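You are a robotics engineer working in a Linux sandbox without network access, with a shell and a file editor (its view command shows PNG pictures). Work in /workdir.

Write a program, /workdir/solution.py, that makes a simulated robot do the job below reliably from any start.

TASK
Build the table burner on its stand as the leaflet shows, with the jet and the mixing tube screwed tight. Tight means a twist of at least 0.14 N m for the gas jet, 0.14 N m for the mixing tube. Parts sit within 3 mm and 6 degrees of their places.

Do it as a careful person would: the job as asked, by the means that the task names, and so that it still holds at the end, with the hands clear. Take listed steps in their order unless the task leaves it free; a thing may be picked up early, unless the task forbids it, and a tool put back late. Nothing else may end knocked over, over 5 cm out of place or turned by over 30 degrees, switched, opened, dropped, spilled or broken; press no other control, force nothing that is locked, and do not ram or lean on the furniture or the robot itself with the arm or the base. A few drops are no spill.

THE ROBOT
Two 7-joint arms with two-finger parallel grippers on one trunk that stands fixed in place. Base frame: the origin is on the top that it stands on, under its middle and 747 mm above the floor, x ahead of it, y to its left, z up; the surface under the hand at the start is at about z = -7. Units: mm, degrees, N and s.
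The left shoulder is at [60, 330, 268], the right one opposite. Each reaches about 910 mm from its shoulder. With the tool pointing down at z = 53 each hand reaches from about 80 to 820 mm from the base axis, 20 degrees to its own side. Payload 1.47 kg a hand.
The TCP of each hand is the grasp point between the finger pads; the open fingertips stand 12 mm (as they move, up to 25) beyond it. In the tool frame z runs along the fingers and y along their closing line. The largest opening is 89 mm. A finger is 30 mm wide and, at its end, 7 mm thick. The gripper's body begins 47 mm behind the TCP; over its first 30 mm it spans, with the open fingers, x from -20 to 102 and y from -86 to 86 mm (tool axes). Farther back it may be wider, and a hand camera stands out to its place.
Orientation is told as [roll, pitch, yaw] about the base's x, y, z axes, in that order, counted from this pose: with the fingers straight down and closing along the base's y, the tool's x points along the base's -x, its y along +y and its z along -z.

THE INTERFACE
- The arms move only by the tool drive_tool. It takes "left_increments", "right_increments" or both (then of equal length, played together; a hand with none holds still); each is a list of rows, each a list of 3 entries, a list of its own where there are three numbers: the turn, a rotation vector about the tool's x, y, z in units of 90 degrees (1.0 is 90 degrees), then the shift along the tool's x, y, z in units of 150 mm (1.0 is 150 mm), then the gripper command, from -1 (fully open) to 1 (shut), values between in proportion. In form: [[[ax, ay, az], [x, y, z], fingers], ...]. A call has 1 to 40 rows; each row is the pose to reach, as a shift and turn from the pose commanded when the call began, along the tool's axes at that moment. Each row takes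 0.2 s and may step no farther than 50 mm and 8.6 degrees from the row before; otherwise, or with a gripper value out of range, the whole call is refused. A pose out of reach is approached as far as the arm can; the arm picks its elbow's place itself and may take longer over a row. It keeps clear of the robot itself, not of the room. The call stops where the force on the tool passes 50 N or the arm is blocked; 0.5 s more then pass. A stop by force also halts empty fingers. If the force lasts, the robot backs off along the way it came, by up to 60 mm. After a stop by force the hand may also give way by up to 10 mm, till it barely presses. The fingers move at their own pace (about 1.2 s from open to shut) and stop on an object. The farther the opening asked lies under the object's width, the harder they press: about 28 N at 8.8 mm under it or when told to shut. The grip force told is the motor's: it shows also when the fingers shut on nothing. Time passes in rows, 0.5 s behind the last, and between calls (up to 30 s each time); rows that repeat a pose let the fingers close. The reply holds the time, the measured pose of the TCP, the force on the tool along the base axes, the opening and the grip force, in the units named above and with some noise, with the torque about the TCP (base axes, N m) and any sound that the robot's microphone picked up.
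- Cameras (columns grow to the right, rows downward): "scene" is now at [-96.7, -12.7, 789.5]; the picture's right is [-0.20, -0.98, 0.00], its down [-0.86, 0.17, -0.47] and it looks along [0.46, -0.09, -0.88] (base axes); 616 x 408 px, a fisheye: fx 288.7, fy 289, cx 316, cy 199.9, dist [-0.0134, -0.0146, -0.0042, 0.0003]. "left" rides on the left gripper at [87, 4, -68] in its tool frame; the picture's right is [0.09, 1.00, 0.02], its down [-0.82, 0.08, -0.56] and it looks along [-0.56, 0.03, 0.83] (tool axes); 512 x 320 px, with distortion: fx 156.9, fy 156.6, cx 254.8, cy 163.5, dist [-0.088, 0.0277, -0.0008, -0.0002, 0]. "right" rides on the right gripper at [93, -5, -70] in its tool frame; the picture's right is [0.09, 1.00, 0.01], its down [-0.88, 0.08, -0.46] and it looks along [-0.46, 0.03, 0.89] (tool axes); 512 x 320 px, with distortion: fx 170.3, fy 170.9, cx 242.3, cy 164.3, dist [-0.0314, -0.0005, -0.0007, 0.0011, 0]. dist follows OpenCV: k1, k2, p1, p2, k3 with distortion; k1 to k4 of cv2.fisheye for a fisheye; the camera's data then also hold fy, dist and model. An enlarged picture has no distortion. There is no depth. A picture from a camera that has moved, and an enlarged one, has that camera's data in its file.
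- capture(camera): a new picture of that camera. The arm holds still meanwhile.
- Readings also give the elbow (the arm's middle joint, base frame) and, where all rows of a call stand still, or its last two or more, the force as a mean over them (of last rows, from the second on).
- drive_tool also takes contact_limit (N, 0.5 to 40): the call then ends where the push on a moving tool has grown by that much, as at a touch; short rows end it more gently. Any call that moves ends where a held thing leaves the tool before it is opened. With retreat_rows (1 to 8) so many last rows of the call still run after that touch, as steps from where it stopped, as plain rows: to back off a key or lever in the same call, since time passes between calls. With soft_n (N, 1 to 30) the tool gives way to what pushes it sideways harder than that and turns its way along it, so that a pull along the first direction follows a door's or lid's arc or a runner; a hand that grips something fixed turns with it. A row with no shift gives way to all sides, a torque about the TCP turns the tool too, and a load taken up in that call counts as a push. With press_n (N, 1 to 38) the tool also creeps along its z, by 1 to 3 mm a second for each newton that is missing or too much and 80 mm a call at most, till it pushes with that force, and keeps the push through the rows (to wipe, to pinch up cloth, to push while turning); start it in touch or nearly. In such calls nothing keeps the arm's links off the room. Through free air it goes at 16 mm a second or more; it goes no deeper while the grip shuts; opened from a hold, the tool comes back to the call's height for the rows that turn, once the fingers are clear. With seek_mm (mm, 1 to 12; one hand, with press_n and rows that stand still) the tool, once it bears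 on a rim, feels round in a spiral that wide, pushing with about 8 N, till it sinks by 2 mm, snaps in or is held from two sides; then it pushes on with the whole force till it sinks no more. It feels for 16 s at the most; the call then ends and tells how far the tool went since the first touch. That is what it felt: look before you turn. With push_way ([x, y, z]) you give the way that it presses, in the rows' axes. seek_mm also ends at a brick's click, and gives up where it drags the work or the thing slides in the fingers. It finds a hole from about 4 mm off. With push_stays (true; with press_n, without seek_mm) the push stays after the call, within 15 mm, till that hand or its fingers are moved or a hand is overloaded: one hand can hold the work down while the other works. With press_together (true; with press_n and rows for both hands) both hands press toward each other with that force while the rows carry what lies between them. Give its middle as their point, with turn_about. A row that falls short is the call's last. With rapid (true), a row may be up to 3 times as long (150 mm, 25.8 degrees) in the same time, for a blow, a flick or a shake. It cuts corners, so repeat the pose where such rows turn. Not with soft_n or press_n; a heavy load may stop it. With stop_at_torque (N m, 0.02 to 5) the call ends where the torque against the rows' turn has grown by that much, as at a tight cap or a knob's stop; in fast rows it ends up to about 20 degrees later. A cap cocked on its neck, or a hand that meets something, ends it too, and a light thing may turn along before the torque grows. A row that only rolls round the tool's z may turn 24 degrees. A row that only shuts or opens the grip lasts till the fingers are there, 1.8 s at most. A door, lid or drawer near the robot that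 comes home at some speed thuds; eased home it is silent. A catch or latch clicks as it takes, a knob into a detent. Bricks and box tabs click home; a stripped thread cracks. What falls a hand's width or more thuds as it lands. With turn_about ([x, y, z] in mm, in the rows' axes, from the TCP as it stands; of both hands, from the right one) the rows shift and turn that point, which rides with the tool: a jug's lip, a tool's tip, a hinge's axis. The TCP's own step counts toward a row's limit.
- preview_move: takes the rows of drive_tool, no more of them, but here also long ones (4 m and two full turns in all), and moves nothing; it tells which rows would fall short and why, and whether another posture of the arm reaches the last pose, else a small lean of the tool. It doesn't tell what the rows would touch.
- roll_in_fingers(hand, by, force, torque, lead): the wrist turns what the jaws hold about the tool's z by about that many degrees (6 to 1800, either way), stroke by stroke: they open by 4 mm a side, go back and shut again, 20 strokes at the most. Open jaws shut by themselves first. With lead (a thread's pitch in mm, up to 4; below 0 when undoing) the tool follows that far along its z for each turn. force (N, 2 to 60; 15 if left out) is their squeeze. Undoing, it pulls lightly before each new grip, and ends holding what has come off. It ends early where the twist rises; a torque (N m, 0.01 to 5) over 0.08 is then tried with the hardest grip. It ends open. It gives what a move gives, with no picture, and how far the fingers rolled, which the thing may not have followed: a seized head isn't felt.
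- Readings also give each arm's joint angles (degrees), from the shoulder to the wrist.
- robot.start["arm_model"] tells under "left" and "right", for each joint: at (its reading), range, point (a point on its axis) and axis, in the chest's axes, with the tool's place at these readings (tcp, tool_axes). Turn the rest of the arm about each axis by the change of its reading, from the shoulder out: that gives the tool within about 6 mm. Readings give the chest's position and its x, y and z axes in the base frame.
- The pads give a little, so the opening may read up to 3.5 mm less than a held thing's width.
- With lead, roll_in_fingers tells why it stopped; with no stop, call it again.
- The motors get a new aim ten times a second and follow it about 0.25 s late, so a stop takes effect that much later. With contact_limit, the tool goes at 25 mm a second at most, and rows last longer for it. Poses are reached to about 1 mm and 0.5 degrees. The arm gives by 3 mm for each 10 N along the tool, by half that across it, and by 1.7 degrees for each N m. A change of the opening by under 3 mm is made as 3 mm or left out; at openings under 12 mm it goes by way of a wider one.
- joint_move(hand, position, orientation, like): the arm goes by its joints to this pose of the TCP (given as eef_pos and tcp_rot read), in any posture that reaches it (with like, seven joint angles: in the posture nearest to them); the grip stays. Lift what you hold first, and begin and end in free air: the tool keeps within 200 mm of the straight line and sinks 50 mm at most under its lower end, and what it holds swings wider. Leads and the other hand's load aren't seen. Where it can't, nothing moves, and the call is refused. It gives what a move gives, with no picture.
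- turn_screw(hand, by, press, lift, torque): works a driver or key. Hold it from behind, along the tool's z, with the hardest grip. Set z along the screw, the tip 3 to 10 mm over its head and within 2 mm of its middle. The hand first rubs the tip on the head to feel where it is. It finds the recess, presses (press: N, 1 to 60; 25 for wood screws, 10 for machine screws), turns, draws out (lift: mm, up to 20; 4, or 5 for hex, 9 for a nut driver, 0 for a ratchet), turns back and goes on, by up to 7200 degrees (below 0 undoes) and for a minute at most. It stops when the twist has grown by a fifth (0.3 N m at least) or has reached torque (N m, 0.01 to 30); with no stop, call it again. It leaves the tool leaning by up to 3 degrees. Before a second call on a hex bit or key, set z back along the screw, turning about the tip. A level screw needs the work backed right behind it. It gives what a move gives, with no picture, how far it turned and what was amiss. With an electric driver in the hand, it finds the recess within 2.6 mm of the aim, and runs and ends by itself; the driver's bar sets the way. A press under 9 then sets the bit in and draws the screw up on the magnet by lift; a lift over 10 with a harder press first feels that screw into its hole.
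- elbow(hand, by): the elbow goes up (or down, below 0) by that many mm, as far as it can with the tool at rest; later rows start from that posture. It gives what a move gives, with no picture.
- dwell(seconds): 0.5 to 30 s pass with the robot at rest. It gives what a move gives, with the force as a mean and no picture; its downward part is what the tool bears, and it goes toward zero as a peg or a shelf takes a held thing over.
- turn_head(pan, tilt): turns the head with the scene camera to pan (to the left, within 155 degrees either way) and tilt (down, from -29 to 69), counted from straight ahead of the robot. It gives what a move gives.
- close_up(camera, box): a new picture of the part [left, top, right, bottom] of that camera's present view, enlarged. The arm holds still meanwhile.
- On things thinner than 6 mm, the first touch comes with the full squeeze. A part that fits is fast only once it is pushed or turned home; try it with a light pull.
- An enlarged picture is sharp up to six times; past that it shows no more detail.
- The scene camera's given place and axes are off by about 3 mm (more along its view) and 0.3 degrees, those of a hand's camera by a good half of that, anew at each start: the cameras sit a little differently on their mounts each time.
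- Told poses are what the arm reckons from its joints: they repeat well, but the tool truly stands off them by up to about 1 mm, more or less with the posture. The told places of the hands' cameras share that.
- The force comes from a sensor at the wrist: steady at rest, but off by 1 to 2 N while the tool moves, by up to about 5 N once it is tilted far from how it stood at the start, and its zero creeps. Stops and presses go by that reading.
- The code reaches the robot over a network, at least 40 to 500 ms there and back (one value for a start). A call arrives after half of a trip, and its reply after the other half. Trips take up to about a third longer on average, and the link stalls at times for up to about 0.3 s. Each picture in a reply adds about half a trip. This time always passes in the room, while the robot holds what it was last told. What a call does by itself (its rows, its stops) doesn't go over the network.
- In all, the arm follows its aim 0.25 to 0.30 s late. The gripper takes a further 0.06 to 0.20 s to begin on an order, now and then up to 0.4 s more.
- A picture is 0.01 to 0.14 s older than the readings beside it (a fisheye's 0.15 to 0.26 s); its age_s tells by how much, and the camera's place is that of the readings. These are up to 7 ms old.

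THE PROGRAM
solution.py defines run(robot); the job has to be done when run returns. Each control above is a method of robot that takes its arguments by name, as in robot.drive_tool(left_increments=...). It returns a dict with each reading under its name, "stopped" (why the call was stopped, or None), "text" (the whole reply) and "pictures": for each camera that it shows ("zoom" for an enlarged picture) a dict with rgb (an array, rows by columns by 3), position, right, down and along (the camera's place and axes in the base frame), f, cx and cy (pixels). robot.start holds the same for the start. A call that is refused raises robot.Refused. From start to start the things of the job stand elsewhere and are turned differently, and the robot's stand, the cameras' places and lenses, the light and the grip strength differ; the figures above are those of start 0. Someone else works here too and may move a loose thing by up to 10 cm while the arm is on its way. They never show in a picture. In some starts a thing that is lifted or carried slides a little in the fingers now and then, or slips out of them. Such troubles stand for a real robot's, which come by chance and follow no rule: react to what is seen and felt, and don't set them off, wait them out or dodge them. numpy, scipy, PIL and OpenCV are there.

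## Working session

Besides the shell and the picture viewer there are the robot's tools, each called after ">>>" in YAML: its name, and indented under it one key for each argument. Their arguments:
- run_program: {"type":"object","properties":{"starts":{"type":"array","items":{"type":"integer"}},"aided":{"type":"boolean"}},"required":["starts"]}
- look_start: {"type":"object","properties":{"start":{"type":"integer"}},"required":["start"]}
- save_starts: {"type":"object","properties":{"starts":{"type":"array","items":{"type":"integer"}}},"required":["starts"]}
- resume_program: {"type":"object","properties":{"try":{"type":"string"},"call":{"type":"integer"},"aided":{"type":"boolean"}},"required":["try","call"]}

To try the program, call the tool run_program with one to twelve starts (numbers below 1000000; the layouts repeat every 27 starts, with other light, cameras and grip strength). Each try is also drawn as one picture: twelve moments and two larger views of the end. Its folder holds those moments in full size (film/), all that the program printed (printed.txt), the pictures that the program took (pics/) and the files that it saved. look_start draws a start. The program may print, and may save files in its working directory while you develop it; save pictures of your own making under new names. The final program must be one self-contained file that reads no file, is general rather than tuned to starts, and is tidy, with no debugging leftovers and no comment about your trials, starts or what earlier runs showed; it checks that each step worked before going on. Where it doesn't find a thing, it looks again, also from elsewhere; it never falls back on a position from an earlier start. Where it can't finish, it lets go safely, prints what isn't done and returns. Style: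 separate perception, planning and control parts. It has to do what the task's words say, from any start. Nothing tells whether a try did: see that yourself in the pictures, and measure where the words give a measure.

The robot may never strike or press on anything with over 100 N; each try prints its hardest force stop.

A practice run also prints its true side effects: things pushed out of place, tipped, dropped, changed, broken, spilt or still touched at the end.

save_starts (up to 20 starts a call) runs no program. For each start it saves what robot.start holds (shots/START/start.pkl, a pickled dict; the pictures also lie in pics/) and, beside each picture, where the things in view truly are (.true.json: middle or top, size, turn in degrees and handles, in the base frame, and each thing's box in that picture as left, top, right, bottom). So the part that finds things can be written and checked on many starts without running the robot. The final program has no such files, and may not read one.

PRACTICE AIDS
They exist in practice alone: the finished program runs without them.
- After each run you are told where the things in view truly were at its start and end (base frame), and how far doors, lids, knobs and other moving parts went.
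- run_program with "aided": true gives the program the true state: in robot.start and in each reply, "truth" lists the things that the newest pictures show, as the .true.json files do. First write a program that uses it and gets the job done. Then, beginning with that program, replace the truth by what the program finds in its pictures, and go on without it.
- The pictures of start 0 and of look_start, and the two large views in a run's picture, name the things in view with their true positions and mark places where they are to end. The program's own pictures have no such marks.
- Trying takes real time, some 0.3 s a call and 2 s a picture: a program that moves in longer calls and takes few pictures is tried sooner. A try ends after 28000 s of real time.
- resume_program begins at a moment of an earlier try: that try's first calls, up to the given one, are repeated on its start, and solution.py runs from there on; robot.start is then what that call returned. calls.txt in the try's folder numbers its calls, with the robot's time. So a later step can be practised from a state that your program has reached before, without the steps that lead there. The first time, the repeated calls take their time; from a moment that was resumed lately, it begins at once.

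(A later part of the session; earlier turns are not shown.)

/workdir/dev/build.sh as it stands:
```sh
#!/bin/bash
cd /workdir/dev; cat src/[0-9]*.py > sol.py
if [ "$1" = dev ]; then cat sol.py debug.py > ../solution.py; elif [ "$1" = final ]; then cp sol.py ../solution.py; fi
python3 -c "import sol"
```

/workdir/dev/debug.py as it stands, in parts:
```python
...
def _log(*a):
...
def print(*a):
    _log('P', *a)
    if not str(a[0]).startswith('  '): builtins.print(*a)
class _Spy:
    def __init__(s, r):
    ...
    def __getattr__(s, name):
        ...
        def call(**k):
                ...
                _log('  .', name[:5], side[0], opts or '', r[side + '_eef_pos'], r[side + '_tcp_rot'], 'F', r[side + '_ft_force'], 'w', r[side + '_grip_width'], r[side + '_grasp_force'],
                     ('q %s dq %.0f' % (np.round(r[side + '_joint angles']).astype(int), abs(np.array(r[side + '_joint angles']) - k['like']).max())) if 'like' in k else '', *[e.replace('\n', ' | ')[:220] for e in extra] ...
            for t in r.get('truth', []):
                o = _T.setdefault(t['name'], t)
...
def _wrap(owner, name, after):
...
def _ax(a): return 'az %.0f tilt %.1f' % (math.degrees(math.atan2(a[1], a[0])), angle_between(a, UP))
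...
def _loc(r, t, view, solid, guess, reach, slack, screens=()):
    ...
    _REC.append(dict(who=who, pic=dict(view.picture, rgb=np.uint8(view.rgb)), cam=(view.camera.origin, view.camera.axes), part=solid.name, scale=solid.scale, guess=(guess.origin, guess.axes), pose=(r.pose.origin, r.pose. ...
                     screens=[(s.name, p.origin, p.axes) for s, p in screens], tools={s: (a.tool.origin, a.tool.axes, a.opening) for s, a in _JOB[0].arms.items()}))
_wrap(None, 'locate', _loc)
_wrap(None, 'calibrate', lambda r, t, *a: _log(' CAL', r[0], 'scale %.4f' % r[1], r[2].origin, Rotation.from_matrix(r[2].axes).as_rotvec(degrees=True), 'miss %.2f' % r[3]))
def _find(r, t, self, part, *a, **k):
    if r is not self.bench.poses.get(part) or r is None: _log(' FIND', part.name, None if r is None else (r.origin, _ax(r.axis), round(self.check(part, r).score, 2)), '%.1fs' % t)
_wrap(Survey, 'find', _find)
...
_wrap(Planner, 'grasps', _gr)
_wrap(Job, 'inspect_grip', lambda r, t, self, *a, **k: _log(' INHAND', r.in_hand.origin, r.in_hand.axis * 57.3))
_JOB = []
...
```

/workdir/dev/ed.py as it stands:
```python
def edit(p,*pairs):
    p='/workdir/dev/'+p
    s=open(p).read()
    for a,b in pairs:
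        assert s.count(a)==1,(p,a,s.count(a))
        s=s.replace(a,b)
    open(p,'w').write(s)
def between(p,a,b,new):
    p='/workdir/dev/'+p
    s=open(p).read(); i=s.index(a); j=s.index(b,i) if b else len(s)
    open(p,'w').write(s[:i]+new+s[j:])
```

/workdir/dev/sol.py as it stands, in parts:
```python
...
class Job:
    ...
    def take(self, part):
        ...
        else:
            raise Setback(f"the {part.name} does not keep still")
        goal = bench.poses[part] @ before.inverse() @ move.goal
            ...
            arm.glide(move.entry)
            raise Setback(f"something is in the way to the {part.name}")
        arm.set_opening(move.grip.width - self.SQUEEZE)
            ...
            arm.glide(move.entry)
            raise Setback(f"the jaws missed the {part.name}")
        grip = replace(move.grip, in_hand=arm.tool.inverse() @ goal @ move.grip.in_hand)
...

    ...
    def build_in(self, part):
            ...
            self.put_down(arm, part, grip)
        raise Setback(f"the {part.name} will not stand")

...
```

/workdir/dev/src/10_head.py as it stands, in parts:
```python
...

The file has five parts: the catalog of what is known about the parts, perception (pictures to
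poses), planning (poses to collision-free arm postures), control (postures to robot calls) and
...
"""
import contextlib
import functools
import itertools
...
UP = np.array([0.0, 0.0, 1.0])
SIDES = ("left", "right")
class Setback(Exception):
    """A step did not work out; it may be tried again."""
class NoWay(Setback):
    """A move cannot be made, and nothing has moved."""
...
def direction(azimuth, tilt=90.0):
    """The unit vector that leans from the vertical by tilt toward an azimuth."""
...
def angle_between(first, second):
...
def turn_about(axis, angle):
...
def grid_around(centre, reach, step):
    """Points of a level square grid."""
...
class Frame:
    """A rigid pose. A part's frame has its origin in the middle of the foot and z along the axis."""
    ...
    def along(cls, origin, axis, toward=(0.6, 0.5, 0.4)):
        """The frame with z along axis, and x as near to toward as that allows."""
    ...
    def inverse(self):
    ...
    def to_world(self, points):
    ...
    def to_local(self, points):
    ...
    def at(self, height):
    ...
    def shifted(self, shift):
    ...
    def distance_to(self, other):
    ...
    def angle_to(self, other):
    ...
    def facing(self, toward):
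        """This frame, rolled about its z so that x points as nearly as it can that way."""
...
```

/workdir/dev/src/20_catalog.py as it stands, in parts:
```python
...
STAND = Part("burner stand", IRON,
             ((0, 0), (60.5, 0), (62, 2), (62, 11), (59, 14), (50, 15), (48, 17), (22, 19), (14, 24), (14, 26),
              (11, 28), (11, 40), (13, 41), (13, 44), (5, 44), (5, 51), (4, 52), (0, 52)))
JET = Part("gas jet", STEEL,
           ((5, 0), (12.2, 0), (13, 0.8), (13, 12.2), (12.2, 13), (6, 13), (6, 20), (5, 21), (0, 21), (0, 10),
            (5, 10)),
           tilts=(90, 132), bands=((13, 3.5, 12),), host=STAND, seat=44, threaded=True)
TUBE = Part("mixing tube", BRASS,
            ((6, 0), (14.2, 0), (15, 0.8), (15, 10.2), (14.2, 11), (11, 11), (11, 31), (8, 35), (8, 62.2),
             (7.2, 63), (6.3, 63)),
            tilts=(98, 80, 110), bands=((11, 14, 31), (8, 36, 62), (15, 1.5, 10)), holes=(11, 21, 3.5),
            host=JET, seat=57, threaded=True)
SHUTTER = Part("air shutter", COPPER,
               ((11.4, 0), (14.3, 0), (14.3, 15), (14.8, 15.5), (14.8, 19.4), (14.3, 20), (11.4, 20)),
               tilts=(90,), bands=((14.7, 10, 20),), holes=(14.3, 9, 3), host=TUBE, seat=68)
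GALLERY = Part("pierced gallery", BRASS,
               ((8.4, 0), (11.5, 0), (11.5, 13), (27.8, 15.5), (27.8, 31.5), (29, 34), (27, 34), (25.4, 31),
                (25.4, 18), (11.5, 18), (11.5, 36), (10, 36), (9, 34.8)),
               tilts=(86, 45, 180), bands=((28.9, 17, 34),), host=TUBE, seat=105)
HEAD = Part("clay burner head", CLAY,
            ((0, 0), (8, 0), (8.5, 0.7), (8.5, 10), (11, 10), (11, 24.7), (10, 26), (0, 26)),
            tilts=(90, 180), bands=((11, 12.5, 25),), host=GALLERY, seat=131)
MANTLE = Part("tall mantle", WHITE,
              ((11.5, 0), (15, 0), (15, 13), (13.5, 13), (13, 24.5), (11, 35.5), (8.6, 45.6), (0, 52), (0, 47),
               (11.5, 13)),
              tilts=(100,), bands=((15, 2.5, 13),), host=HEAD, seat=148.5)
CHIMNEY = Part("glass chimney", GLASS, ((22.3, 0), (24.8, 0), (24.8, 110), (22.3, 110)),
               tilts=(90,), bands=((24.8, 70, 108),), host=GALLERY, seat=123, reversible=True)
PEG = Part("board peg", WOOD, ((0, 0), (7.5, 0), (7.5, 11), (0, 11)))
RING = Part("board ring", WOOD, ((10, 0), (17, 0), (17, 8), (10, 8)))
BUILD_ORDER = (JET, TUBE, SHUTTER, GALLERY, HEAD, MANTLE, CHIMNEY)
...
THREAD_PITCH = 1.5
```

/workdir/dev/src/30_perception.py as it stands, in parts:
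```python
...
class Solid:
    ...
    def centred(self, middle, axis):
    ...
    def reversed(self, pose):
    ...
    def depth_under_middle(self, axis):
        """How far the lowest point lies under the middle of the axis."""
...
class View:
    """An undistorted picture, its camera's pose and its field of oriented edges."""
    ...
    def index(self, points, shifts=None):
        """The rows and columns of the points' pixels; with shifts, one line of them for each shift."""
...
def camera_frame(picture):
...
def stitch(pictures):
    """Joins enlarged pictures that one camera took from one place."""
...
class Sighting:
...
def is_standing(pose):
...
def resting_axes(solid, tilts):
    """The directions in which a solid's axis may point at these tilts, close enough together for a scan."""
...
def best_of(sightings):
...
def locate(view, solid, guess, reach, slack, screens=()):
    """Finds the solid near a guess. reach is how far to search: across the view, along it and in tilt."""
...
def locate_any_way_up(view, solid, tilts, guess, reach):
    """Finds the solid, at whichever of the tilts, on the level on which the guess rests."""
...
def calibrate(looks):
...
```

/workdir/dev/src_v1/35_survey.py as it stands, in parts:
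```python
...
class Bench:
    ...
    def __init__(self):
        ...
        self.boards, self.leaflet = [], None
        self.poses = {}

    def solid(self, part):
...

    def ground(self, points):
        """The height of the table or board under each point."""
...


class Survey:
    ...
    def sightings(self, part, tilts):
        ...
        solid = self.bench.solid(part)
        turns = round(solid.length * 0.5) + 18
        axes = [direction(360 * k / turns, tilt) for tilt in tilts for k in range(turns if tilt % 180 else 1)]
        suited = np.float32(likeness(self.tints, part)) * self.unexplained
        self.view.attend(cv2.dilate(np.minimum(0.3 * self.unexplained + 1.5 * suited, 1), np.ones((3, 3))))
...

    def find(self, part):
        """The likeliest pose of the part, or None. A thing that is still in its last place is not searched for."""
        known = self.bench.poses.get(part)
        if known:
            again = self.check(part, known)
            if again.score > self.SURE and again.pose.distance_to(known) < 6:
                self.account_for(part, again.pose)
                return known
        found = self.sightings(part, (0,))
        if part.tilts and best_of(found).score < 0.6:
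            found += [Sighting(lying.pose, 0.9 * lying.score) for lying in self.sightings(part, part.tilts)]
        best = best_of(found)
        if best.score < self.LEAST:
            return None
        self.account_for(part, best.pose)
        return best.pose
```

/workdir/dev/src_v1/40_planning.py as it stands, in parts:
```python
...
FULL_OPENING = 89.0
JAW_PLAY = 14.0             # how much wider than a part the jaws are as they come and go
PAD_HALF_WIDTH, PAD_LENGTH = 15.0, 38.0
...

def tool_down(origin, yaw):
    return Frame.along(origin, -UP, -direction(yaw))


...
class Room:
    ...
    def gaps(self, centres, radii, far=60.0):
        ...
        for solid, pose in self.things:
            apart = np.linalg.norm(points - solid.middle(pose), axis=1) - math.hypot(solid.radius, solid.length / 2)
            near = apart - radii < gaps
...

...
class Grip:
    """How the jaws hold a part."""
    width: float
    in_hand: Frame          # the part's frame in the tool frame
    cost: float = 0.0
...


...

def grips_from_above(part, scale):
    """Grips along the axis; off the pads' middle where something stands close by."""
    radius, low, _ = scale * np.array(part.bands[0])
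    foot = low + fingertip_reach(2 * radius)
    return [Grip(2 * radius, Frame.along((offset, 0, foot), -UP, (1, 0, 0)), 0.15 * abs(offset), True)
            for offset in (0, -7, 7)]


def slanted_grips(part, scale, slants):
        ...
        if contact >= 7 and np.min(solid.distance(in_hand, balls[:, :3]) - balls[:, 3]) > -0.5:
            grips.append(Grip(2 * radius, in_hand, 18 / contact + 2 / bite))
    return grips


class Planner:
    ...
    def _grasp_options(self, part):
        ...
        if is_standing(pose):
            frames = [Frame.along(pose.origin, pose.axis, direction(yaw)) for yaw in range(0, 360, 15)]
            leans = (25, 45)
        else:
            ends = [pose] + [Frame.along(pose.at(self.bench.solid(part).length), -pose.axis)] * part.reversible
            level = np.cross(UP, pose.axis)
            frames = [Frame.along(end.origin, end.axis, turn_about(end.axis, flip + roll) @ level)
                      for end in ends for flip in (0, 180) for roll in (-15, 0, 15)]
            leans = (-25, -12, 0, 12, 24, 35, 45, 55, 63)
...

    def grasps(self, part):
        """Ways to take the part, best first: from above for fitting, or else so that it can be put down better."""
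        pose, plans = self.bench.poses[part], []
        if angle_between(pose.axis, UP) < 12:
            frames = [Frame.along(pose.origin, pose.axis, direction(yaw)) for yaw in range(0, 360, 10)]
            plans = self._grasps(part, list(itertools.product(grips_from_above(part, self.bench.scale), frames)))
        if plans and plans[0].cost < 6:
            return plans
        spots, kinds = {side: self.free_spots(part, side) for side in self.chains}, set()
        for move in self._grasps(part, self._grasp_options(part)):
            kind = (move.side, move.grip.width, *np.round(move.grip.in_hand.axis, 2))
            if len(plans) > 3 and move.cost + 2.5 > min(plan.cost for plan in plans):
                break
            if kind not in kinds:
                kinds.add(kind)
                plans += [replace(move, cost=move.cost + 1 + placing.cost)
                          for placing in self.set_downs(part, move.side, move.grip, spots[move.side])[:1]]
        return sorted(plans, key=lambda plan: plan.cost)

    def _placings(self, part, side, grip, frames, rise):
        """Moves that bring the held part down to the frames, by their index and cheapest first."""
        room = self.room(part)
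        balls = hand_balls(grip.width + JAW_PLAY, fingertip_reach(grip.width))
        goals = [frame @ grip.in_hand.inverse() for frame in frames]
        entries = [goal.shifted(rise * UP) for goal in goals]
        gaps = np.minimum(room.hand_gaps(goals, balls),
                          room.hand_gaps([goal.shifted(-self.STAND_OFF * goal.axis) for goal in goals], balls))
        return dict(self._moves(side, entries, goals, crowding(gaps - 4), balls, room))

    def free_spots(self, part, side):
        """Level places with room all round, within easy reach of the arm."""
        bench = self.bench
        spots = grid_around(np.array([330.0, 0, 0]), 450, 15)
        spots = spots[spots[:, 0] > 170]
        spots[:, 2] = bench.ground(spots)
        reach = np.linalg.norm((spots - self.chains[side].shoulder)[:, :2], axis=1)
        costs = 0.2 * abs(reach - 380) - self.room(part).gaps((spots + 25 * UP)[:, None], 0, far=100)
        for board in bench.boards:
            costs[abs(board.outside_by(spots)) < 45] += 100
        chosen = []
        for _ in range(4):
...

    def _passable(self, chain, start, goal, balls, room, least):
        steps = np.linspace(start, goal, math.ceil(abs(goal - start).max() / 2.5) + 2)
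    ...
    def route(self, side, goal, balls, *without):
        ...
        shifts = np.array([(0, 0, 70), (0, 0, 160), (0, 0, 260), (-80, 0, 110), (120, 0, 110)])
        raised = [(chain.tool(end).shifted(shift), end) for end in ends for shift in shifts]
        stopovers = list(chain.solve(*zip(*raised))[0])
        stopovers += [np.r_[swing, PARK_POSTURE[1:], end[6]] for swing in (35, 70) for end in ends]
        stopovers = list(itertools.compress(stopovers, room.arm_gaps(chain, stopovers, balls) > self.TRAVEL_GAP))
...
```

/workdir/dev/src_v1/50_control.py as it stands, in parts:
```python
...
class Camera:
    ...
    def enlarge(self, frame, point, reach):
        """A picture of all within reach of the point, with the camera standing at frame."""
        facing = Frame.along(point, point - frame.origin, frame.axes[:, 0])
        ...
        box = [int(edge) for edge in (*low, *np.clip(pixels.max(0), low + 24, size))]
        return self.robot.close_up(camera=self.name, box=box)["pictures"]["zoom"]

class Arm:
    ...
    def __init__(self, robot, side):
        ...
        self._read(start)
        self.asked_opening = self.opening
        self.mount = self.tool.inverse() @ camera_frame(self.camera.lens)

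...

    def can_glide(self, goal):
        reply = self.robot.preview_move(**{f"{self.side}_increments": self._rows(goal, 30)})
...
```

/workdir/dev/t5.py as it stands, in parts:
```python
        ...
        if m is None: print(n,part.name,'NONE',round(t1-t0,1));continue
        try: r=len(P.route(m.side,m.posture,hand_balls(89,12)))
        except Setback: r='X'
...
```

```bash
cd /workdir/dev && python3 - <<'EOF'
from ed import edit, between
edit('src/35_survey.py',
('''        self.poses = {}
''','''        self.poses, self.built = {}, []
'''),
('''    def ground(self, points):''','''    def seat(self, part):
        """Where the part's foot is once it is home."""
        return self.poses[STAND].at(part.seat * self.scale)

    def mouth(self, part):
        """The middle of its host's top, where the part's foot has to enter."""
        return self.seat(part.host) + self.solid(part.host).length * UP

    def burner_top(self):
        return max(self.seat(part)[2] + self.solid(part).length for part in (STAND, *self.built))

    def move_stand(self, foot):
        shift = (foot - self.poses[STAND].origin) * (1, 1, 0)
        for part in (STAND, *self.built):
            self.poses[part] = self.poses[part].shifted(shift)

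    def is_over_seat(self, part, height):
        """Whether the part stands straight on the burner's axis, no more than height over its seat."""
        pose = self.poses.get(part)
        if pose is None:
            return False
        x, y, z = pose.origin - self.seat(part)
        return math.hypot(x, y) < 3 and -3.5 < z < height and angle_between(pose.axis, UP) < 5.5

    def is_seated(self, part):
        return self.is_over_seat(part, 2.5)

    def is_placed(self, part):
        """Whether the part is seated, or stands on its thread."""
        return self.is_over_seat(part, self.mouth(part)[2] - self.seat(part)[2] - 1 if part.threaded else 2.5)

    def ground(self, points):'''),
('''        turns = round(solid.length * 0.5) + 18
        axes = [direction(360 * k / turns, tilt) for tilt in tilts for k in range(turns if tilt % 180 else 1)]
''','''        axes = resting_axes(solid, tilts)
'''))
between('src/35_survey.py','    def find(self, part):',None,'''    def find(self, part):
        """The likeliest sighting of the part. A thing that is still in its last place is not searched for."""
        known, found = self.bench.poses.get(part), []
        if known:
            again = self.check(part, known)
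            if again.pose.distance_to(known) < 6:
                found.append(Sighting(known, again.score))
                if again.score > self.SURE:
                    return found[0]
        found += self.sightings(part, (0,))
        if part.tilts and best_of(found).score < 0.6:
            found += [Sighting(lying.pose, 0.9 * lying.score) for lying in self.sightings(part, part.tilts)]
        return best_of(found)


''')

edit('src/40_planning.py',
('''    """How the jaws hold a part."""
''','''    """How the jaws hold a part."""
    part: Part
'''),
('JAW_PLAY = 14.0 ','JAW_PLAY = 12.0 '),
('math.hypot(solid.radius, solid.length / 2)','solid.extent'),
('''def grips_from_above(part, scale):
    """Grips along the axis; off the pads' middle where something stands close by."""
    radius, low, _ = scale * np.array(part.bands[0])
    foot = low + fingertip_reach(2 * radius)
    return [Grip(2 * radius, Frame.along((offset, 0, foot), -UP, (1, 0, 0)), 0.15 * abs(offset), True)
            for offset in (0, -7, 7)]
''','''def grip_from_above(part, scale, band, offset=0):
    """The grip along the axis, which may lie off the pads' middle."""
    radius, low, _ = scale * np.array(band)
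    foot = low + fingertip_reach(2 * radius)
    return Grip(part, 2 * radius, Frame.along((offset, 0, foot), -UP, (1, 0, 0)), 0.15 * abs(offset), True)
'''),
('Grip(2 * radius, in_hand, 18','Grip(part, 2 * radius, in_hand, 18'),
('''def tool_down(origin, yaw):
    return Frame.along(origin, -UP, -direction(yaw))
''','''def tool_for_look(mount, point, yaw, lean, distance):
    """The tool frame from which the hand camera sees the point past the fingers."""
    axes = Frame.along(point, -UP, -direction(yaw)).axes @ turn_about((0, 1, 0), lean)
    return Frame(point - axes @ (mount.origin + distance * direction(180, 30)), axes)


def rolled(pose, step):
    """A standing pose in all its turns about its own axis."""
    return [pose.facing(direction(yaw)) for yaw in range(0, 360, step)]
'''),
('''            frames = [Frame.along(pose.origin, pose.axis, direction(yaw)) for yaw in range(0, 360, 15)]
            leans = (25, 45)
''','''            frames, leans = rolled(pose, 15), (12, 25, 45)
'''),
('''[Frame.along(pose.at(self.bench.solid(part).length), -pose.axis)] * part.reversible''','''[self.bench.solid(part).reversed(pose)] * part.reversible'''),
('''[Frame.along(end.origin, end.axis, turn_about(end.axis, flip + roll) @ level)
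''','''[end.facing(turn_about(end.axis, flip + roll) @ level)
'''),
('''        raised = [(chain.tool(end).shifted(shift), end) for end in ends for shift in shifts]
''','''        raised = [(chain.tool(end).shifted(shift), end) for end in ends
                  for shift in (*shifts, -70 * chain.tool(end).axis)]
'''))
between('src/40_planning.py','    def grasps(self, part):','    def _passable','''    def grasps(self, part):
        """Ways to take the part, best first: so that it can be fitted, or else put down better."""
        pose, plans = self.bench.poses[part], []
        if angle_between(pose.axis, UP) < 12:
            grips = [grip_from_above(part, self.bench.scale, part.bands[0], offset) for offset in (0, -7, 7)]
            plans = self._grasps(part, list(itertools.product(grips, rolled(pose, 10))))
        if plans and plans[0].cost < 6:
            return plans
        sequels = {}
        for move in self._grasps(part, self._grasp_options(part)):
            if len(plans) > 8 and move.cost + 2.5 > min(plan.cost for plan in plans):
                break
            kind = (move.side, move.grip.width, *np.round(move.grip.in_hand.axis, 2))
            if kind not in sequels:
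                sequels[kind] = self._sequel(move.side, move.grip)
            cost, for_fitting = sequels[kind]
            if np.isfinite(cost):
                plans.append(replace(move, cost=move.cost + cost, grip=replace(move.grip, for_fitting=for_fitting)))
        return sorted(plans, key=lambda plan: plan.cost)

    def _sequel(self, side, grip):
        """What it costs to go on from a slanted grip, and whether the part is then fitted at once."""
        if not grip.part.threaded and angle_between(grip.in_hand.axis, -UP) < 30:
            fittings = self.fittings(side, grip)
            if fittings:
                return fittings[0].cost, True
        return min((1 + move.cost for move in self.set_downs(side, grip)), default=np.inf), False

    def _screwing_grip(self, part):
        return grip_from_above(part, self.bench.scale, max(part.bands))

    def screw_holds(self, part):
        """Ways to bring the jaws round the widest wall of a part that stands on its thread."""
        upright = Frame(np.r_[self.bench.middle(part.host)[:2], self.bench.poses[part].origin[2]])
        return self._grasps(part, [(self._screwing_grip(part), frame) for frame in rolled(upright, 10)])

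    def in_the_sweep(self, part):
        """The loose parts that the hand would brush while it screws this one."""
        bench, grip = self.bench, self._screwing_grip(part)
        balls = hand_balls(grip.width + JAW_PLAY, fingertip_reach(grip.width))
        swept = np.array([(frame @ grip.in_hand.inverse()).to_world(balls[:, :3])
                          for frame in rolled(Frame(bench.seat(part)), 10)])
        later = [other for other in BUILD_ORDER[BUILD_ORDER.index(part) + 1:] if other in bench.poses]
        return [other for other in later
                if np.min(bench.solid(other).distance(bench.poses[other], swept) - balls[:, 3]) < 5]

    def _placings(self, side, grip, frames, rise, margin):
        """Moves that bring the held part down to the frames, by their index and cheapest first."""
        room = self.room(grip.part)
        balls = hand_balls(grip.width + JAW_PLAY, fingertip_reach(grip.width))
        goals = [frame @ grip.in_hand.inverse() for frame in frames]
        entries = [goal.shifted(rise * UP) for goal in goals]
        gaps = np.minimum(room.hand_gaps(goals, balls),
                          room.hand_gaps([goal.shifted(-self.STAND_OFF * goal.axis) for goal in goals], balls))
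        return dict(self._moves(side, entries, goals, crowding(gaps - margin), balls, room))

    def _free_spots(self, part, side):
        """Level places with room all round, within easy reach of the arm."""
        bench = self.bench
        spots = grid_around(np.array([330.0, 0, 0]), 450, 15)
        spots = spots[spots[:, 0] > 170]
        spots[:, 2] = bench.ground(spots)
        reach = np.linalg.norm((spots - self.chains[side].shoulder)[:, :2], axis=1)
        costs = 0.2 * abs(reach - 380) - self.room(part).gaps((spots + 25 * UP)[:, None], 0, far=100)
        costs[np.linalg.norm(spots - bench.poses[STAND].origin, axis=1) < 165] += 100
        for board in bench.boards:
            costs[abs(board.outside_by(spots)) < 45] += 100
        chosen = []
        for _ in range(4):
            chosen.append(spots[np.argmin(costs)])
            costs[np.linalg.norm(spots - chosen[-1], axis=1) < 60] += 100
        return chosen

    def set_downs(self, side, grip):
        """Ways to stand the held part on a free spot, or else to leave it so that it is easy to stand up."""
        part, solid = grip.part, self.bench.solid(grip.part)
        places = list(itertools.product(self._free_spots(part, side), range(0, 360, 20)))
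        upright = [Frame.along(spot, UP, direction(yaw)) for spot, yaw in places]
        if angle_between(grip.in_hand.axis, UP) < 30:
            return list(self._placings(side, grip, [solid.reversed(frame) for frame in upright], 45, 0).values())
        moves = list(self._placings(side, grip, upright, 45, 2).values())
        if moves and moves[0].cost < 5:
            return moves
        tilt, lying = part.tilts[0], []
        level = grip.in_hand.facing((0, 1, 0) if grip.in_hand.axis[0] < 0 else (0, -1, 0))
        for spot, yaw in places:
            axis = direction(yaw, tilt)
            lying.append(solid.centred(spot + solid.depth_under_middle(axis) * UP, axis).facing(direction(yaw + 90)))
        next_tools = [Frame.along(solid.middle(frame) + 15 * UP, -direction(yaw, tilt - 45), UP)
                      for frame, (_, yaw) in zip(lying, places)]
        next_moves = self._visits(side, next_tools, hand_balls(2 * solid.radius + JAW_PLAY, 0), self.room(part))
        moves += [replace(move, cost=move.cost + next_moves[k].cost + 1.5) for k, move in
                  self._placings(side, replace(grip, in_hand=level), lying, 45, 2).items() if k in next_moves]
        return sorted(moves, key=lambda move: move.cost)

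    def fittings(self, side, grip, toward=None):
        """Ways to lower the held part onto its seat; with toward, so that one of its holes faces that way."""
        seat = Frame(self.bench.seat(grip.part))
        frames = rolled(seat, 10) if toward is None else [seat.facing(turn_about(UP, 90 * k) @ toward) for k in range(4)]
        return list(self._placings(side, grip, frames, self.bench.burner_top() + 25 - seat.origin[2], -8).values())

    def way_out(self, tool, balls, way, *without):
        """The nearest pose along that way in which the hand is well clear, or else the clearest."""
        tools = [tool.shifted(distance * way) for distance in range(50, 140, 20)]
        return tools[np.argmax(np.minimum(self.room(*without).hand_gaps(tools, balls), self.TRAVEL_GAP + 8))]

''')

edit('src/50_control.py',
('''        """A picture of all within reach of the point, with the camera standing at frame."""''','''        """Pictures all within reach of the point, with the camera standing at frame; returns the robot's reply."""'''),
('box=box)["pictures"]["zoom"]','box=box)'),
('''        self.asked_opening = self.opening
        self.mount =''','''        self.asked_opening, self.grip = self.opening, None
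        self.mount ='''))
between('src/50_control.py','    def can_glide(',None,'''    def holds(self):
        return self.squeeze > 3

    def settle(self, seconds=0.5):
        self._call(self.robot.dwell, seconds=seconds)

    def can_glide(self, goal):
        reply = self.robot.preview_move(**{f"{self.side}_increments": self._rows(goal, 30)})
        return "fall short" not in reply["text"]

    def glide(self, goal, step=25.0):
        """Moves the tool in a straight line through free air."""
        for leeway in (1.5, 4):
            rows = self._rows(goal, step)
            stopped = self._drive(rows + rows[-1:])
            if stopped:
                raise Setback(f"the {self.side} hand was stopped: {stopped}")
            if self.tool.distance_to(goal) < leeway:
                return
        raise Setback(f"the {self.side} hand fell short")

    def feel(self, goal, force, step):
        """Moves the tool in a straight line, but stops at a push of that force; tells whether it stopped."""
        rows = self._rows(goal, step)
        return bool(self._drive(rows + rows[-1:], contact_limit=force))

    def swing(self, posture):
        """Goes to a posture by the joints."""
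        goal = self.chain.tool(posture)
        orientation = Rotation.from_matrix(goal.axes @ TOOL_AT_ZERO).as_euler("xyz", degrees=True)
        stopped = self._call(self.robot.joint_move, hand=self.side, position=goal.origin.tolist(),
                             orientation=orientation.tolist(), like=[float(angle) for angle in posture])
        if stopped or self.tool.distance_to(goal) > 10:
            raise Setback(f"the {self.side} arm was stopped: {stopped}")

    def set_opening(self, opening):
        self.asked_opening = min(opening, FULL_OPENING)
        self._drive(self._rows(self.tool, 1) * 3)

    def screw(self, angle, torque):
        """Turns what stands between the jaws on its thread; tells whether the twist rose to the torque."""
        stopped = self._call(self.robot.roll_in_fingers, hand=self.side, by=angle, torque=torque,
                             lead=math.copysign(THREAD_PITCH, angle))
        self.asked_opening = self.opening
        return "rose to the torque" in (stopped or "")

    def look(self, point, reach):
        reply = self.camera.enlarge(self.tool @ self.mount, point, reach)
        self._read(reply)
        return View(reply["pictures"]["zoom"], self.camera.correction)


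class Motion:
    """Carries out the planner's moves, with one arm at work and the other out of the way."""

    def __init__(self, robot, bench):
        self.bench, self.arms = bench, {side: Arm(robot, side) for side in SIDES}
        self.planner = Planner(bench, {side: arm.chain for side, arm in self.arms.items()},
                               lambda side: self.arms[side].posture)

    def _load(self, arm):
        """The balls that cover the hand and what it holds, and the held part."""
        balls = hand_balls(arm.opening, fingertip_reach(arm.opening))
        if not arm.grip:
            return balls, None
        return np.r_[balls, solid_balls(self.bench.solid(arm.grip.part), arm.grip.in_hand)], arm.grip.part

    def travel(self, arm, posture):
        for stop in self.planner.route(arm.side, posture, *self._load(arm)):
            arm.swing(stop)

    def park(self, *arms):
        """Swings the arms to the sides, where they hide nothing from the scene camera."""
        for arm in arms or self.arms.values():
            goal = np.r_[PARK_POSTURE, np.clip(arm.posture[6], -150, 150)]
            if abs(goal - arm.posture)[:6].max() < 10:
                continue
            if self.bench.leaflet:
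                self.travel(arm, goal)
            else:
                arm.swing(goal)

    def enter(self, moves, purpose):
        """Goes to the entry of the first move that works out; returns the arm and that move."""
        tried = []
        for move in moves:
            if len(tried) == 8:
                break
            if any(side == move.side and abs(posture - move.posture).max() < 15 for side, posture in tried):
                continue
            tried.append((move.side, move.posture))
            arm = self.arms[move.side]
            self.park(*(other for other in self.arms.values() if other is not arm))
            with contextlib.suppress(NoWay):
                self._go_to_entry(arm, move)
                if move.goal is move.entry or arm.can_glide(move.goal):
                    return arm, move
        raise NoWay(f"neither arm can {purpose}")

    def _go_to_entry(self, arm, move):
        distance, angle = arm.tool.distance_to(move.entry), arm.tool.angle_to(move.entry)
        if distance > 20 or angle > 20 or abs(arm.posture - move.posture).max() > 25:
            self.travel(arm, move.posture)
            arm.settle()
        elif distance > 3 or angle > 2:
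            arm.glide(move.entry)

    def withdraw(self, arm):
        """Takes the hand straight out of the work: upward with a load, else back along its fingers."""
        balls, part = self._load(arm)
        arm.glide(self.planner.way_out(arm.tool, balls, UP if part else -arm.tool.axis, part), 12)

    def release(self, arm):
        arm.set_opening(arm.grip.width + JAW_PLAY)
        arm.grip = None
        self.withdraw(arm)


''')
EOF
cat > src/60_job.py <<'EOF'
# ----------------------------------------------------------------------------------------------
# The job: where to look, and what to do in which order.
# ----------------------------------------------------------------------------------------------

class Lookout:
    """Aims the cameras and keeps the bench up to date."""
    SEARCH_ORDER = (GALLERY, TUBE, RING, SHUTTER, MANTLE, HEAD, JET, PEG, CHIMNEY)
    HEAD_POSES = ((0, 62), (0, 55), (8, 68), (-8, 58))
    CALIBRATION_LOOKS = ((0, 0, 260), (90, -22, 180), (160, 22, 170), (200, -18, 190), (270, 10, 165))
    SWEEP_SPOTS = ((300, 0), (330, 260), (330, -260), (330, 500), (330, -500), (170, 150), (170, -150),
                   (150, 520), (150, -520), (500, 330), (500, -330))
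    LEAST_SCORE = 0.4

    def __init__(self, robot, bench, motion):
        self.robot, self.bench, self.motion = robot, bench, motion
        self.scene_camera, self.scene_frame = Camera(robot, "scene"), None
        self.head_poses = itertools.cycle(self.HEAD_POSES)
        self.has_bearings = False

    def _overview(self):
        self.motion.park()
        return stitch([self.scene_camera.enlarge(self.scene_frame, np.array([330.0, y, 0]), 275)["pictures"]["zoom"]
                       for y in (360, 0, -360)])

    def get_bearings(self):
        """Finds the leaflet and the stand, and measures the parts' scale and the cameras' errors on the stand."""
        bench, (pan, tilt) = self.bench, next(self.head_poses)
        self.robot.turn_head(pan=pan, tilt=tilt)
        self.scene_frame = camera_frame(self.robot.capture(camera="scene")["pictures"]["scene"])
        picture = self._overview()
        survey = Survey(View(picture), bench)
        bench.leaflet = survey.leaflet()
        if not bench.leaflet:
            raise Setback("the leaflet is not to be seen")
        sightings = {}
        for bench.scale in np.arange(0.92, 1.1, 0.025):
            sightings[bench.scale] = best_of(survey.sightings(STAND, (0,)))
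        bench.scale = max(sightings, key=lambda scale: sightings[scale].score)
        bench.poses = {STAND: sightings[bench.scale].pose}
        self.survey(picture)

        seen = self.scene_frame.to_local(bench.middle(STAND))
        middle = self._calibrate_hands()
        stand = bench.solid(STAND).centred(middle, UP)
        bench.table, bench.poses = stand.origin[2], {STAND: stand}
        turn, _ = Rotation.align_vectors(self.scene_frame.to_local(middle), seen)
        self.scene_camera.correction = Frame(np.zeros(3), turn.as_matrix())
        self.survey(picture)
        self.has_bearings = True

    def _calibrate_hands(self):
        bench, looks = self.bench, []
        solid, middle = bench.solid(STAND), bench.middle(STAND)
        for number, arm in enumerate(self.motion.arms.values()):
            for yaw, lean, distance in self.CALIBRATION_LOOKS:
                yaws = [(yaw + more) * (1 - 2 * number) for more in (0, -20, 20)]
                with contextlib.suppress(NoWay):
                    self._aim([arm], middle, yaws, [lean], distance)
                    view = arm.look(middle, solid.radius + 12)
                    sighting = locate(view, solid, bench.poses[STAND], (18, 15, 0), (20, 20, 0.3))
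                    if sighting.score > self.LEAST_SCORE:
                        sight = view.camera.to_local(solid.middle(sighting.pose)) / bench.scale
                        looks.append((number, view.camera, sight))
            if sum(look[0] == number for look in looks) < 3:
                raise Setback(f"the {arm.side} hand's camera has too few views of the stand")
        middle, scale, corrections, miss = calibrate(looks)
        if miss > 1.5:
            raise Setback("the views of the stand do not agree")
        bench.scale = scale
        for arm, correction in zip(self.motion.arms.values(), corrections):
            arm.camera.correction = correction
        return middle

    def _aim(self, arms, point, yaws, leans, distance):
        """Brings the camera of one of the arms to bear on a point; returns that arm."""
        moves = [move for arm in arms for move in self.motion.planner.viewpoints(
            arm.side, [tool_for_look(arm.mount, point, yaw, lean, distance) for yaw in yaws for lean in leans])]
        return self.motion.enter(sorted(moves, key=lambda move: move.cost), "get a view")[0]

    def _aim_free_hand(self, point, distance):
        arms = [arm for arm in self.motion.arms.values() if not arm.grip]
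        return self._aim(arms, point, range(0, 360, 30), (0,), distance)

    def survey(self, picture=None):
        """Finds everything on the table with the scene camera."""
        bench = self.bench
        survey = Survey(View(picture or self._overview(), self.scene_camera.correction), bench)
        bench.leaflet = survey.leaflet() or bench.leaflet
        bench.boards = max(survey.boards(), bench.boards, key=len)
        stand = survey.find(STAND)
        if stand.score < survey.LEAST:
            raise Setback("the stand is not to be seen")
        bench.move_stand(stand.pose.origin)
        known = [STAND, *filter(bench.is_placed, BUILD_ORDER), *bench.built]
        for part in known:
            survey.account_for(part, bench.poses[part])
        known += [arm.grip.part for arm in self.motion.arms.values() if arm.grip]
        for part in self.SEARCH_ORDER:
            if part not in known:
                sighting = survey.find(part)
                if sighting.score > survey.LEAST:
                    bench.poses[part] = sighting.pose
                    survey.account_for(part, sighting.pose)

    def search(self, part):
        """Goes over the table with the hand cameras, for a part that the scene camera does not show."""
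        bench, found = self.bench, [Sighting(None, self.LEAST_SCORE)]
        for x, y in self.SWEEP_SPOTS:
            spot = np.array([x, y, bench.table])
            with contextlib.suppress(NoWay):
                survey = Survey(self._aim_free_hand(spot, 400).look(spot, 150), bench)
                for other, pose in bench.poses.items():
                    if other is not part:
                        survey.account_for(other, pose)
                found += survey.sightings(part, (0,)) + survey.sightings(part, part.tilts)
            if best_of(found).score > 0.6:
                break
        if best_of(found).pose is None:
            raise Setback(f"the {part.name} is nowhere to be seen")
        bench.poses[part] = best_of(found).pose

    def _screens(self, arm, part):
        """The things that may hide some of a part from the hand's camera."""
        bench = self.bench
        screens = [(bench.solid(other), bench.poses[other]) for other in bench.built if other is not part]
        if arm.grip and arm.grip.part is not part:
            screens.append((bench.solid(arm.grip.part), arm.tool @ arm.grip.in_hand))
        return screens

    def inspect(self, arm, part, reach):
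        """Measures a loose part, whichever way up it lies; tells whether it is there."""
        bench = self.bench
        solid, guess = bench.solid(part), bench.poses[part]
        view = arm.look(bench.middle(part), solid.extent + reach)
        sighting = locate(view, solid, guess, (reach, 10, 0 if is_standing(guess) else 12), (10, 10, 4),
                          self._screens(arm, part))
        other = locate_any_way_up(view, solid, {0, *part.tilts}, guess, reach)
        if 0.85 * other.score > sighting.score:
            sighting = other
        if sighting.score < self.LEAST_SCORE:
            return False
        pose = orient_by_holes(view, solid, sighting.pose) if part.holes else sighting.pose
        if abs(pose.axis[2]) > math.cos(math.radians(2)):
            pose = solid.centred(solid.middle(pose), UP * np.sign(pose.axis[2]))
        bench.poses[part] = pose.facing(guess.axes[:, 0])
        return True

    def inspect_grip(self, arm):
        """Measures how the held part lies in the jaws."""
        part = arm.grip.part
        solid, guess = self.bench.solid(part), arm.tool @ arm.grip.in_hand
        view = arm.look(solid.middle(guess), solid.extent + 6)
        sighting = locate(view, solid, guess, (8, 5, 12), (3, 3, 3))
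        if not arm.holds() or sighting.score < self.LEAST_SCORE:
            raise Setback(f"the {part.name} is not in the jaws as it was")
        pose = orient_by_holes(view, solid, sighting.pose) if part.holes else sighting.pose
        arm.grip = replace(arm.grip, in_hand=arm.tool.inverse() @ pose)

    def inspect_seat(self, arm, part):
        """Measures a part at its seat on the burner; tells whether it is there."""
        bench = self.bench
        solid, guess = bench.solid(part), Frame(bench.seat(part))
        view = arm.look(solid.middle(guess), solid.extent + 6)
        sighting = locate(view, solid, guess, (6, 5, 0), (3, 3, 2), self._screens(arm, part))
        if sighting.score < self.LEAST_SCORE:
            return False
        bench.poses[part] = orient_by_holes(view, solid, sighting.pose) if part.holes else sighting.pose
        return True

    def inspect_mouth(self, arm):
        """Measures where the held part has to enter its host."""
        bench, part = self.bench, arm.grip.part
        solid, guess = bench.solid(part.host), Frame(bench.seat(part.host))
        view = arm.look(solid.middle(guess), solid.extent + 6)
        sighting = locate(view, solid, guess, (6, 0, 0), (3, 0.3, 0.5), self._screens(arm, part.host))
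        if sighting.score < self.LEAST_SCORE or abs(sighting.pose.origin[2] - guess.origin[2]) > 3:
            raise Setback(f"the {part.host.name} is not in its place")
        return np.r_[sighting.pose.at(solid.length)[:2], bench.mouth(part)[2]]

    def review_burner(self):
        """Looks at the burner with a free hand, to learn where it stands and how far it is built."""
        bench = self.bench
        solid, guess = bench.solid(STAND), bench.poses[STAND]
        arm = self._aim_free_hand(np.r_[guess.origin[:2], bench.burner_top() - 30], 240)
        stand = locate(arm.look(bench.middle(STAND), solid.radius + 12), solid, guess, (12, 0, 0), (10, 0.1, 0.1),
                       self._screens(arm, STAND))
        if stand.score < self.LEAST_SCORE:
            raise Setback("the stand is not where it was")
        bench.move_stand(stand.pose.origin)
        for part in reversed(BUILD_ORDER[:len(bench.built) + 1]):
            if self.inspect_seat(arm, part) and bench.is_placed(part):
                return
            if part in bench.built:
                bench.built.remove(part)
                del bench.poses[part]


class Job:
    """Builds the parts in, one after the other, and starts a step anew after a setback."""
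    SQUEEZE = 7.0           # how far under a part's width the jaws are asked to go
    TORQUE = 0.2            # N m
    PATIENCE = 8            # setbacks allowed for each step

    def __init__(self, robot):
        self.bench = Bench()
        self.motion = Motion(robot, self.bench)
        self.planner = self.motion.planner
        self.lookout = Lookout(robot, self.bench, self.motion)
        self.misses = 0

    def reach_for(self, part):
        """Brings the open jaws round a loose part; returns the arm and the grip that it will have."""
        bench, solid = self.bench, self.bench.solid(part)
        for _ in range(4):
            arm, move = self.motion.enter(self.planner.grasps(part), f"get at the {part.name}")
            planned = bench.poses[part]
            if not self.lookout.inspect(arm, part, 14):
                self.misses += 1
                raise Setback(f"the {part.name} is not where it was seen")
            if planned.distance_to(bench.poses[part]) < 2.5 and planned.angle_to(bench.poses[part]) < 3:
                break
        else:
            raise Setback(f"the {part.name} does not keep still")
        self.misses = 0
        goal, planned = bench.poses[part] @ planned.inverse() @ move.goal, bench.poses[part]
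        arm.asked_opening = move.grip.width + JAW_PLAY
        arm.glide(goal.shifted(-goal.axis * (move.entry.distance_to(move.goal) - 40)), 7)
        if not self.lookout.inspect(arm, part, 6) or planned.distance_to(bench.poses[part]) > 4:
            raise Setback(f"the {part.name} has moved")
        goal = goal.shifted(bench.middle(part) - solid.middle(planned))
        arm.feel(goal, 4, 4)
        if arm.tool.distance_to(goal) > 3:
            raise Setback(f"something is in the way to the {part.name}")
        return arm, replace(move.grip, in_hand=arm.tool.inverse() @ goal @ move.grip.in_hand)

    def take(self, part):
        arm, arm.grip = self.reach_for(part)
        arm.set_opening(arm.grip.width - self.SQUEEZE)
        if not arm.holds() or abs(arm.opening - arm.grip.width + 0.5) > 2.5:
            self.motion.release(arm)
            raise Setback(f"the jaws missed the {part.name}")
        del self.bench.poses[part]
        self.motion.withdraw(arm)
        return arm

    def put_down(self, arm):
        part, solid = arm.grip.part, self.bench.solid(arm.grip.part)
        _, move = self.motion.enter(self.planner.set_downs(arm.side, arm.grip), f"put the {part.name} down")
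        planned = move.goal @ arm.grip.in_hand
        with contextlib.suppress(Setback):
            self.lookout.inspect_grip(arm)
        goal = self._carrying(arm, planned.origin, planned.axis)
        arm.feel(goal.shifted(5 * UP), 4, 4)
        arm.feel(goal.shifted(-6 * UP), 3, 0.8)
        self.bench.poses[part] = solid.centred(solid.middle(arm.tool @ arm.grip.in_hand), planned.axis)
        self.motion.release(arm)

    @staticmethod
    def _carrying(arm, foot, axis):
        """The tool frame, nearest to the present one, that gives the held part this foot and axis."""
        now = arm.tool @ arm.grip.in_hand
        if angle_between(now.axis, axis) > 20:
            raise Setback(f"the {arm.grip.part.name} lies askew in the jaws")
        return Frame.along(foot, axis, now.axes[:, 0]) @ arm.grip.in_hand.inverse()

    def fit_in(self, arm):
        """Lowers the held part onto its seat, or onto the start of its thread, and lets go."""
        bench, part = self.bench, arm.grip.part
        purpose = f"bring the {part.name} over the stand"
        self.motion.enter(self.planner.fittings(arm.side, arm.grip), purpose)
        if part.holes and part.host.holes:
            self.lookout.inspect_grip(arm)
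            self.motion.enter(self.planner.fittings(arm.side, arm.grip, bench.poses[part.host].axes[:, 0]), purpose)
        self._line_up(arm, 12)
        if not any(self._lower(arm) for _ in range(3)):
            raise Setback(f"the {part.name} does not go in")
        bench.poses[part] = arm.tool @ arm.grip.in_hand
        self.motion.release(arm)
        if not (self.lookout.inspect_seat(arm, part) and bench.is_placed(part)):
            raise Setback(f"the {part.name} does not sit right")

    def _line_up(self, arm, gap):
        self.lookout.inspect_grip(arm)
        goal = self._carrying(arm, self.lookout.inspect_mouth(arm) + gap * UP, UP)
        arm.glide(goal, 8)
        return goal

    def _lower(self, arm):
        """Feels the held part down. Tells whether it got as deep as it should, and lifts it again if not."""
        part = arm.grip.part
        above = self._line_up(arm, 4)
        depth = self.bench.mouth(part)[2] - self.bench.seat(part)[2]
        home = above.shifted(-(depth + 4) * UP)
        for force in (3, 5):
            arm.feel(home.shifted(-4 * UP), force, 1)
            if not arm.holds():
                raise Setback(f"the {part.name} has left the jaws")
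            if arm.tool.origin[2] - home.origin[2] < (depth - 2 if part.threaded else 2.5):
                return True
        arm.glide(above.shifted(8 * UP), 8)
        return False

    def tighten(self, part):
        """Screws a part that stands on its thread until the twist rises, and sees that it is then home."""
        arm, move = self.motion.enter(self.planner.screw_holds(part), f"get at the {part.name}")
        arm.asked_opening = move.grip.width + JAW_PLAY
        arm.glide(move.entry.shifted(-40 * UP), 7)
        if not (self.lookout.inspect_seat(arm, part) and self.bench.is_placed(part)):
            raise Setback(f"the {part.name} is not on its thread")
        arm.feel(move.goal, 4, 4)
        if arm.tool.distance_to(move.goal) > 3:
            raise Setback(f"something is in the way to the {part.name}")
        tight = any(arm.screw(angle, self.TORQUE) for angle in (720, 540, 360))
        self.motion.withdraw(arm)
        seated = self.lookout.inspect_seat(arm, part) and self.bench.is_seated(part)
        if not (tight and seated):
            raise Setback(f"the {part.name} is not {'home' if tight else 'tight'}")

    def build_in(self, part):
        bench = self.bench
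        self.lookout.survey()
        if part.threaded:
            for other in self.planner.in_the_sweep(part):
                self.put_down(self.take(other))
        if not bench.is_placed(part):
            if part not in bench.poses or self.misses >= 2:
                self.lookout.search(part)
            for _ in range(5):
                arm = self.take(part)
                if arm.grip.for_fitting:
                    break
                self.put_down(arm)
            else:
                raise Setback(f"the {part.name} will not stand")
            self.fit_in(arm)
        if part.threaded:
            self.tighten(part)
        bench.built.append(part)

    def come_clear(self):
        """Takes both hands out of the work, with whatever they still hold."""
        for arm in self.motion.arms.values():
            arm.settle(1)
            with contextlib.suppress(Setback):
                if arm.grip and not arm.holds():
                    self.motion.release(arm)
                elif arm.tool.origin[2] < self.bench.table + 280:
                    self.motion.withdraw(arm)

    def recover(self):
        """Learns how things stand after a setback, and frees the hands."""
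        self.come_clear()
        if self.lookout.has_bearings:
            self.lookout.survey()
            for arm in self.motion.arms.values():
                if arm.grip:
                    self.put_down(arm)
            self.lookout.review_burner()

    def finish(self):
        """Leaves both hands empty and clear, and tells how far the job got."""
        for arm in self.motion.arms.values():
            if arm.grip:
                with contextlib.suppress(Setback):
                    self.put_down(arm)
            if arm.grip:
                with contextlib.suppress(Setback):
                    arm.feel(arm.tool.shifted((self.bench.table - arm.tool.origin[2]) * UP), 4, 4)
                    self.motion.release(arm)
        for arm in self.motion.arms.values():
            with contextlib.suppress(Setback):
                self.motion.park(arm)
        left = [part.name for part in BUILD_ORDER if part not in self.bench.built]
        print(f"Not done: {', '.join(left)}." if left else "The burner is built.")

    def run(self):
        setbacks, shaken = collections.Counter(), False
        while len(self.bench.built) < len(BUILD_ORDER):
            try:
                if shaken:
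                    self.recover()
                shaken = False
                if not self.lookout.has_bearings:
                    self.lookout.get_bearings()
                self.build_in(BUILD_ORDER[len(self.bench.built)])
            except Setback as setback:
                print(f"Setback: {setback}.")
                shaken = True
                setbacks[len(self.bench.built)] += 1
                if setbacks[len(self.bench.built)] > self.PATIENCE:
                    self.come_clear()
                    break
        self.finish()


def run(robot):
    Job(robot).run()
EOF
python3 - <<'EOF'
from ed import edit
edit('src/10_head.py',('import contextlib\n','import collections\nimport contextlib\n'))
edit('debug.py',
("""_wrap(None, 'calibrate', lambda r, t, *a: _log(' CAL', r[0], 'scale %.4f' % r[1], r[2].origin, Rotation.from_matrix(r[2].axes).as_rotvec(degrees=True), 'miss %.2f' % r[3]))""",
"""_wrap(None, 'calibrate', lambda r, t, *a: _log(' CAL', r[0], 'scale %.4f' % r[1], *[c.origin for c in r[2]], 'miss %.2f' % r[3]))
_wrap(None, 'locate_any_way_up', lambda r, t, *a: _log(' ANY %.2f' % r.score, r.pose.origin, _ax(r.pose.axis)))
_wrap(None, 'find_holes', lambda r, t, *a: _log(' HOLES %.2f' % r.score, _ax(r.pose.axes[:, 0])))"""),
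("""    if r is not self.bench.poses.get(part) or r is None: _log(' FIND', part.name, None if r is None else (r.origin, _ax(r.axis), round(self.check(part, r).score, 2)), '%.1fs' % t)""",
"""    if r.pose is not self.bench.poses.get(part) or r.score < .42: _log(' FIND', part.name, r.pose.origin, _ax(r.pose.axis), '%.2f %.1fs' % (r.score, t))"""),
("""_wrap(Job, 'inspect_grip', lambda r, t, self, *a, **k: _log(' INHAND', r.in_hand.origin, r.in_hand.axis * 57.3))""",
"""_wrap(Lookout, 'inspect_grip', lambda r, t, self, arm: _log(' INHAND', arm.grip.in_hand.origin, arm.grip.in_hand.axis * 57.3))"""),
("_JOB[0].arms","_JOB[0].motion.arms"),
("""line = f"[{_NOW[0]:5.0f}] \"""","""line = f"[{_NOW[0]:4.0f}] \""""),
("""builtins.print(*a)
class""","""builtins.print('[%.0f]' % _NOW[0], *a)
class"""),
("""*[e.replace('\\n', ' | ')[:220] for e in extra])""","""*[e.replace('\\n', ' | ').replace('the force on the tool changed by as much as was asked', 'TOUCH').replace('; the commanded pose is now the measured one', '')[:220] for e in extra])"""))
EOF
./build.sh dev
```

```text
(no output)
```

```bash
cd /workdir/dev && python3 - <<'EOF'
from ed import edit, between
edit('src/60_job.py',("""        arm, arm.grip = self.reach_for(part)
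        arm.set_opening(arm.grip.width - self.SQUEEZE)
        if not arm.holds() or abs(arm.opening - arm.grip.width + 0.5) > 2.5:
""","""        arm, grip = self.reach_for(part)
        arm.grip = grip
        arm.set_opening(grip.width - self.SQUEEZE)
        if not (arm.holds() and -3.5 < arm.opening - grip.width < 2):
"""))
between('t5.py',"        try: r=len",None,'''        rs=[]
        for mm in P.grasps(part)[:1]:
            try: r=len(P.route(m.side,m.posture,hand_balls(89,12)))
            except Setback: r='X'
        old=dict(b.poses);b.built=list(BUILD_ORDER[:BUILD_ORDER.index(part)])
        f=P.fittings(m.side,m.grip) if m.grip.for_fitting else P.set_downs(m.side,m.grip)
        sw=P.in_the_sweep(part) if part.threaded else []
        b.poses[part]=Frame(b.seat(part))
        sh=f' sh{P.screw_holds(part)[0].cost:.1f}' if part.threaded else ''
        b.built.append(part)
        if sw: print(n,part.name,'SWEEP',[p.name for p in sw])
        if m.grip.for_fitting and m.cost<5.5 and r!='X' and f: line.append(f'{m.side[0]}{m.cost:.1f}/{f[0].cost:.1f}{sh}');continue
        sd=f[0]
        print(n,part.name[-7:],m.side[0],f'cost {m.cost:.1f} fit {m.grip.for_fitting:d} w {m.grip.width:.0f} slant {angle_between(m.grip.in_hand.axis,-UP):.0f} tilt {angle_between(m.goal.axis,-UP):.0f} camup {m.goal.axes[2,0]:.1f}','route',r,f'sd {sd.cost:.1f} {angle_between((sd.goal@m.grip.in_hand).axis,UP):.0f} t {t1-t0:.1f}')
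    if n<4: print(n,*line)
''')
EOF
./build.sh dev; export OMP_NUM_THREADS=1 OPENBLAS_NUM_THREADS=1; sed -i 's/for mm in P.grasps(part)\[:1\]:/if 1:/' t5.py; (python3 t5.py 0 > o0.txt 2>&1 & python3 t5.py 1 > o1.txt 2>&1; wait); cat o0.txt o1.txt | sort -n
```

```text
                                              ~~~~~~~~~~~^^^^^^^^^^
                                              ~~~~~~~~~~~^^^^^^^^^^
                        ^^^^^^^^
                        ^^^^^^^^
          ~~~~~^^^^^
          ~~~~~^^^^^
    b,P,q=setup(n,s);line=[]
    b,P,q=setup(n,s);line=[]
    for part in (RING,PEG): b.poses[part]=max(S.sightings(part,[0]),key=lambda x:x.score).pose.shifted(-off)
    for part in (RING,PEG): b.poses[part]=max(S.sightings(part,[0]),key=lambda x:x.score).pose.shifted(-off)
    suited = np.float32(likeness(self.tints, part)) * self.unexplained
    suited = np.float32(likeness(self.tints, part)) * self.unexplained
  File "/workdir/dev/sol.py", line 653, in sightings
  File "/workdir/dev/sol.py", line 653, in sightings
  File "/workdir/dev/t5.py", line 19, in setup
  File "/workdir/dev/t5.py", line 19, in setup
  File "/workdir/dev/t5.py", line 25, in <module>
  File "/workdir/dev/t5.py", line 25, in <module>
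NameError: name 'likeness' is not defined. Did you mean: 'license'?
NameError: name 'likeness' is not defined. Did you mean: 'license'?
Traceback (most recent call last):
Traceback (most recent call last):
```

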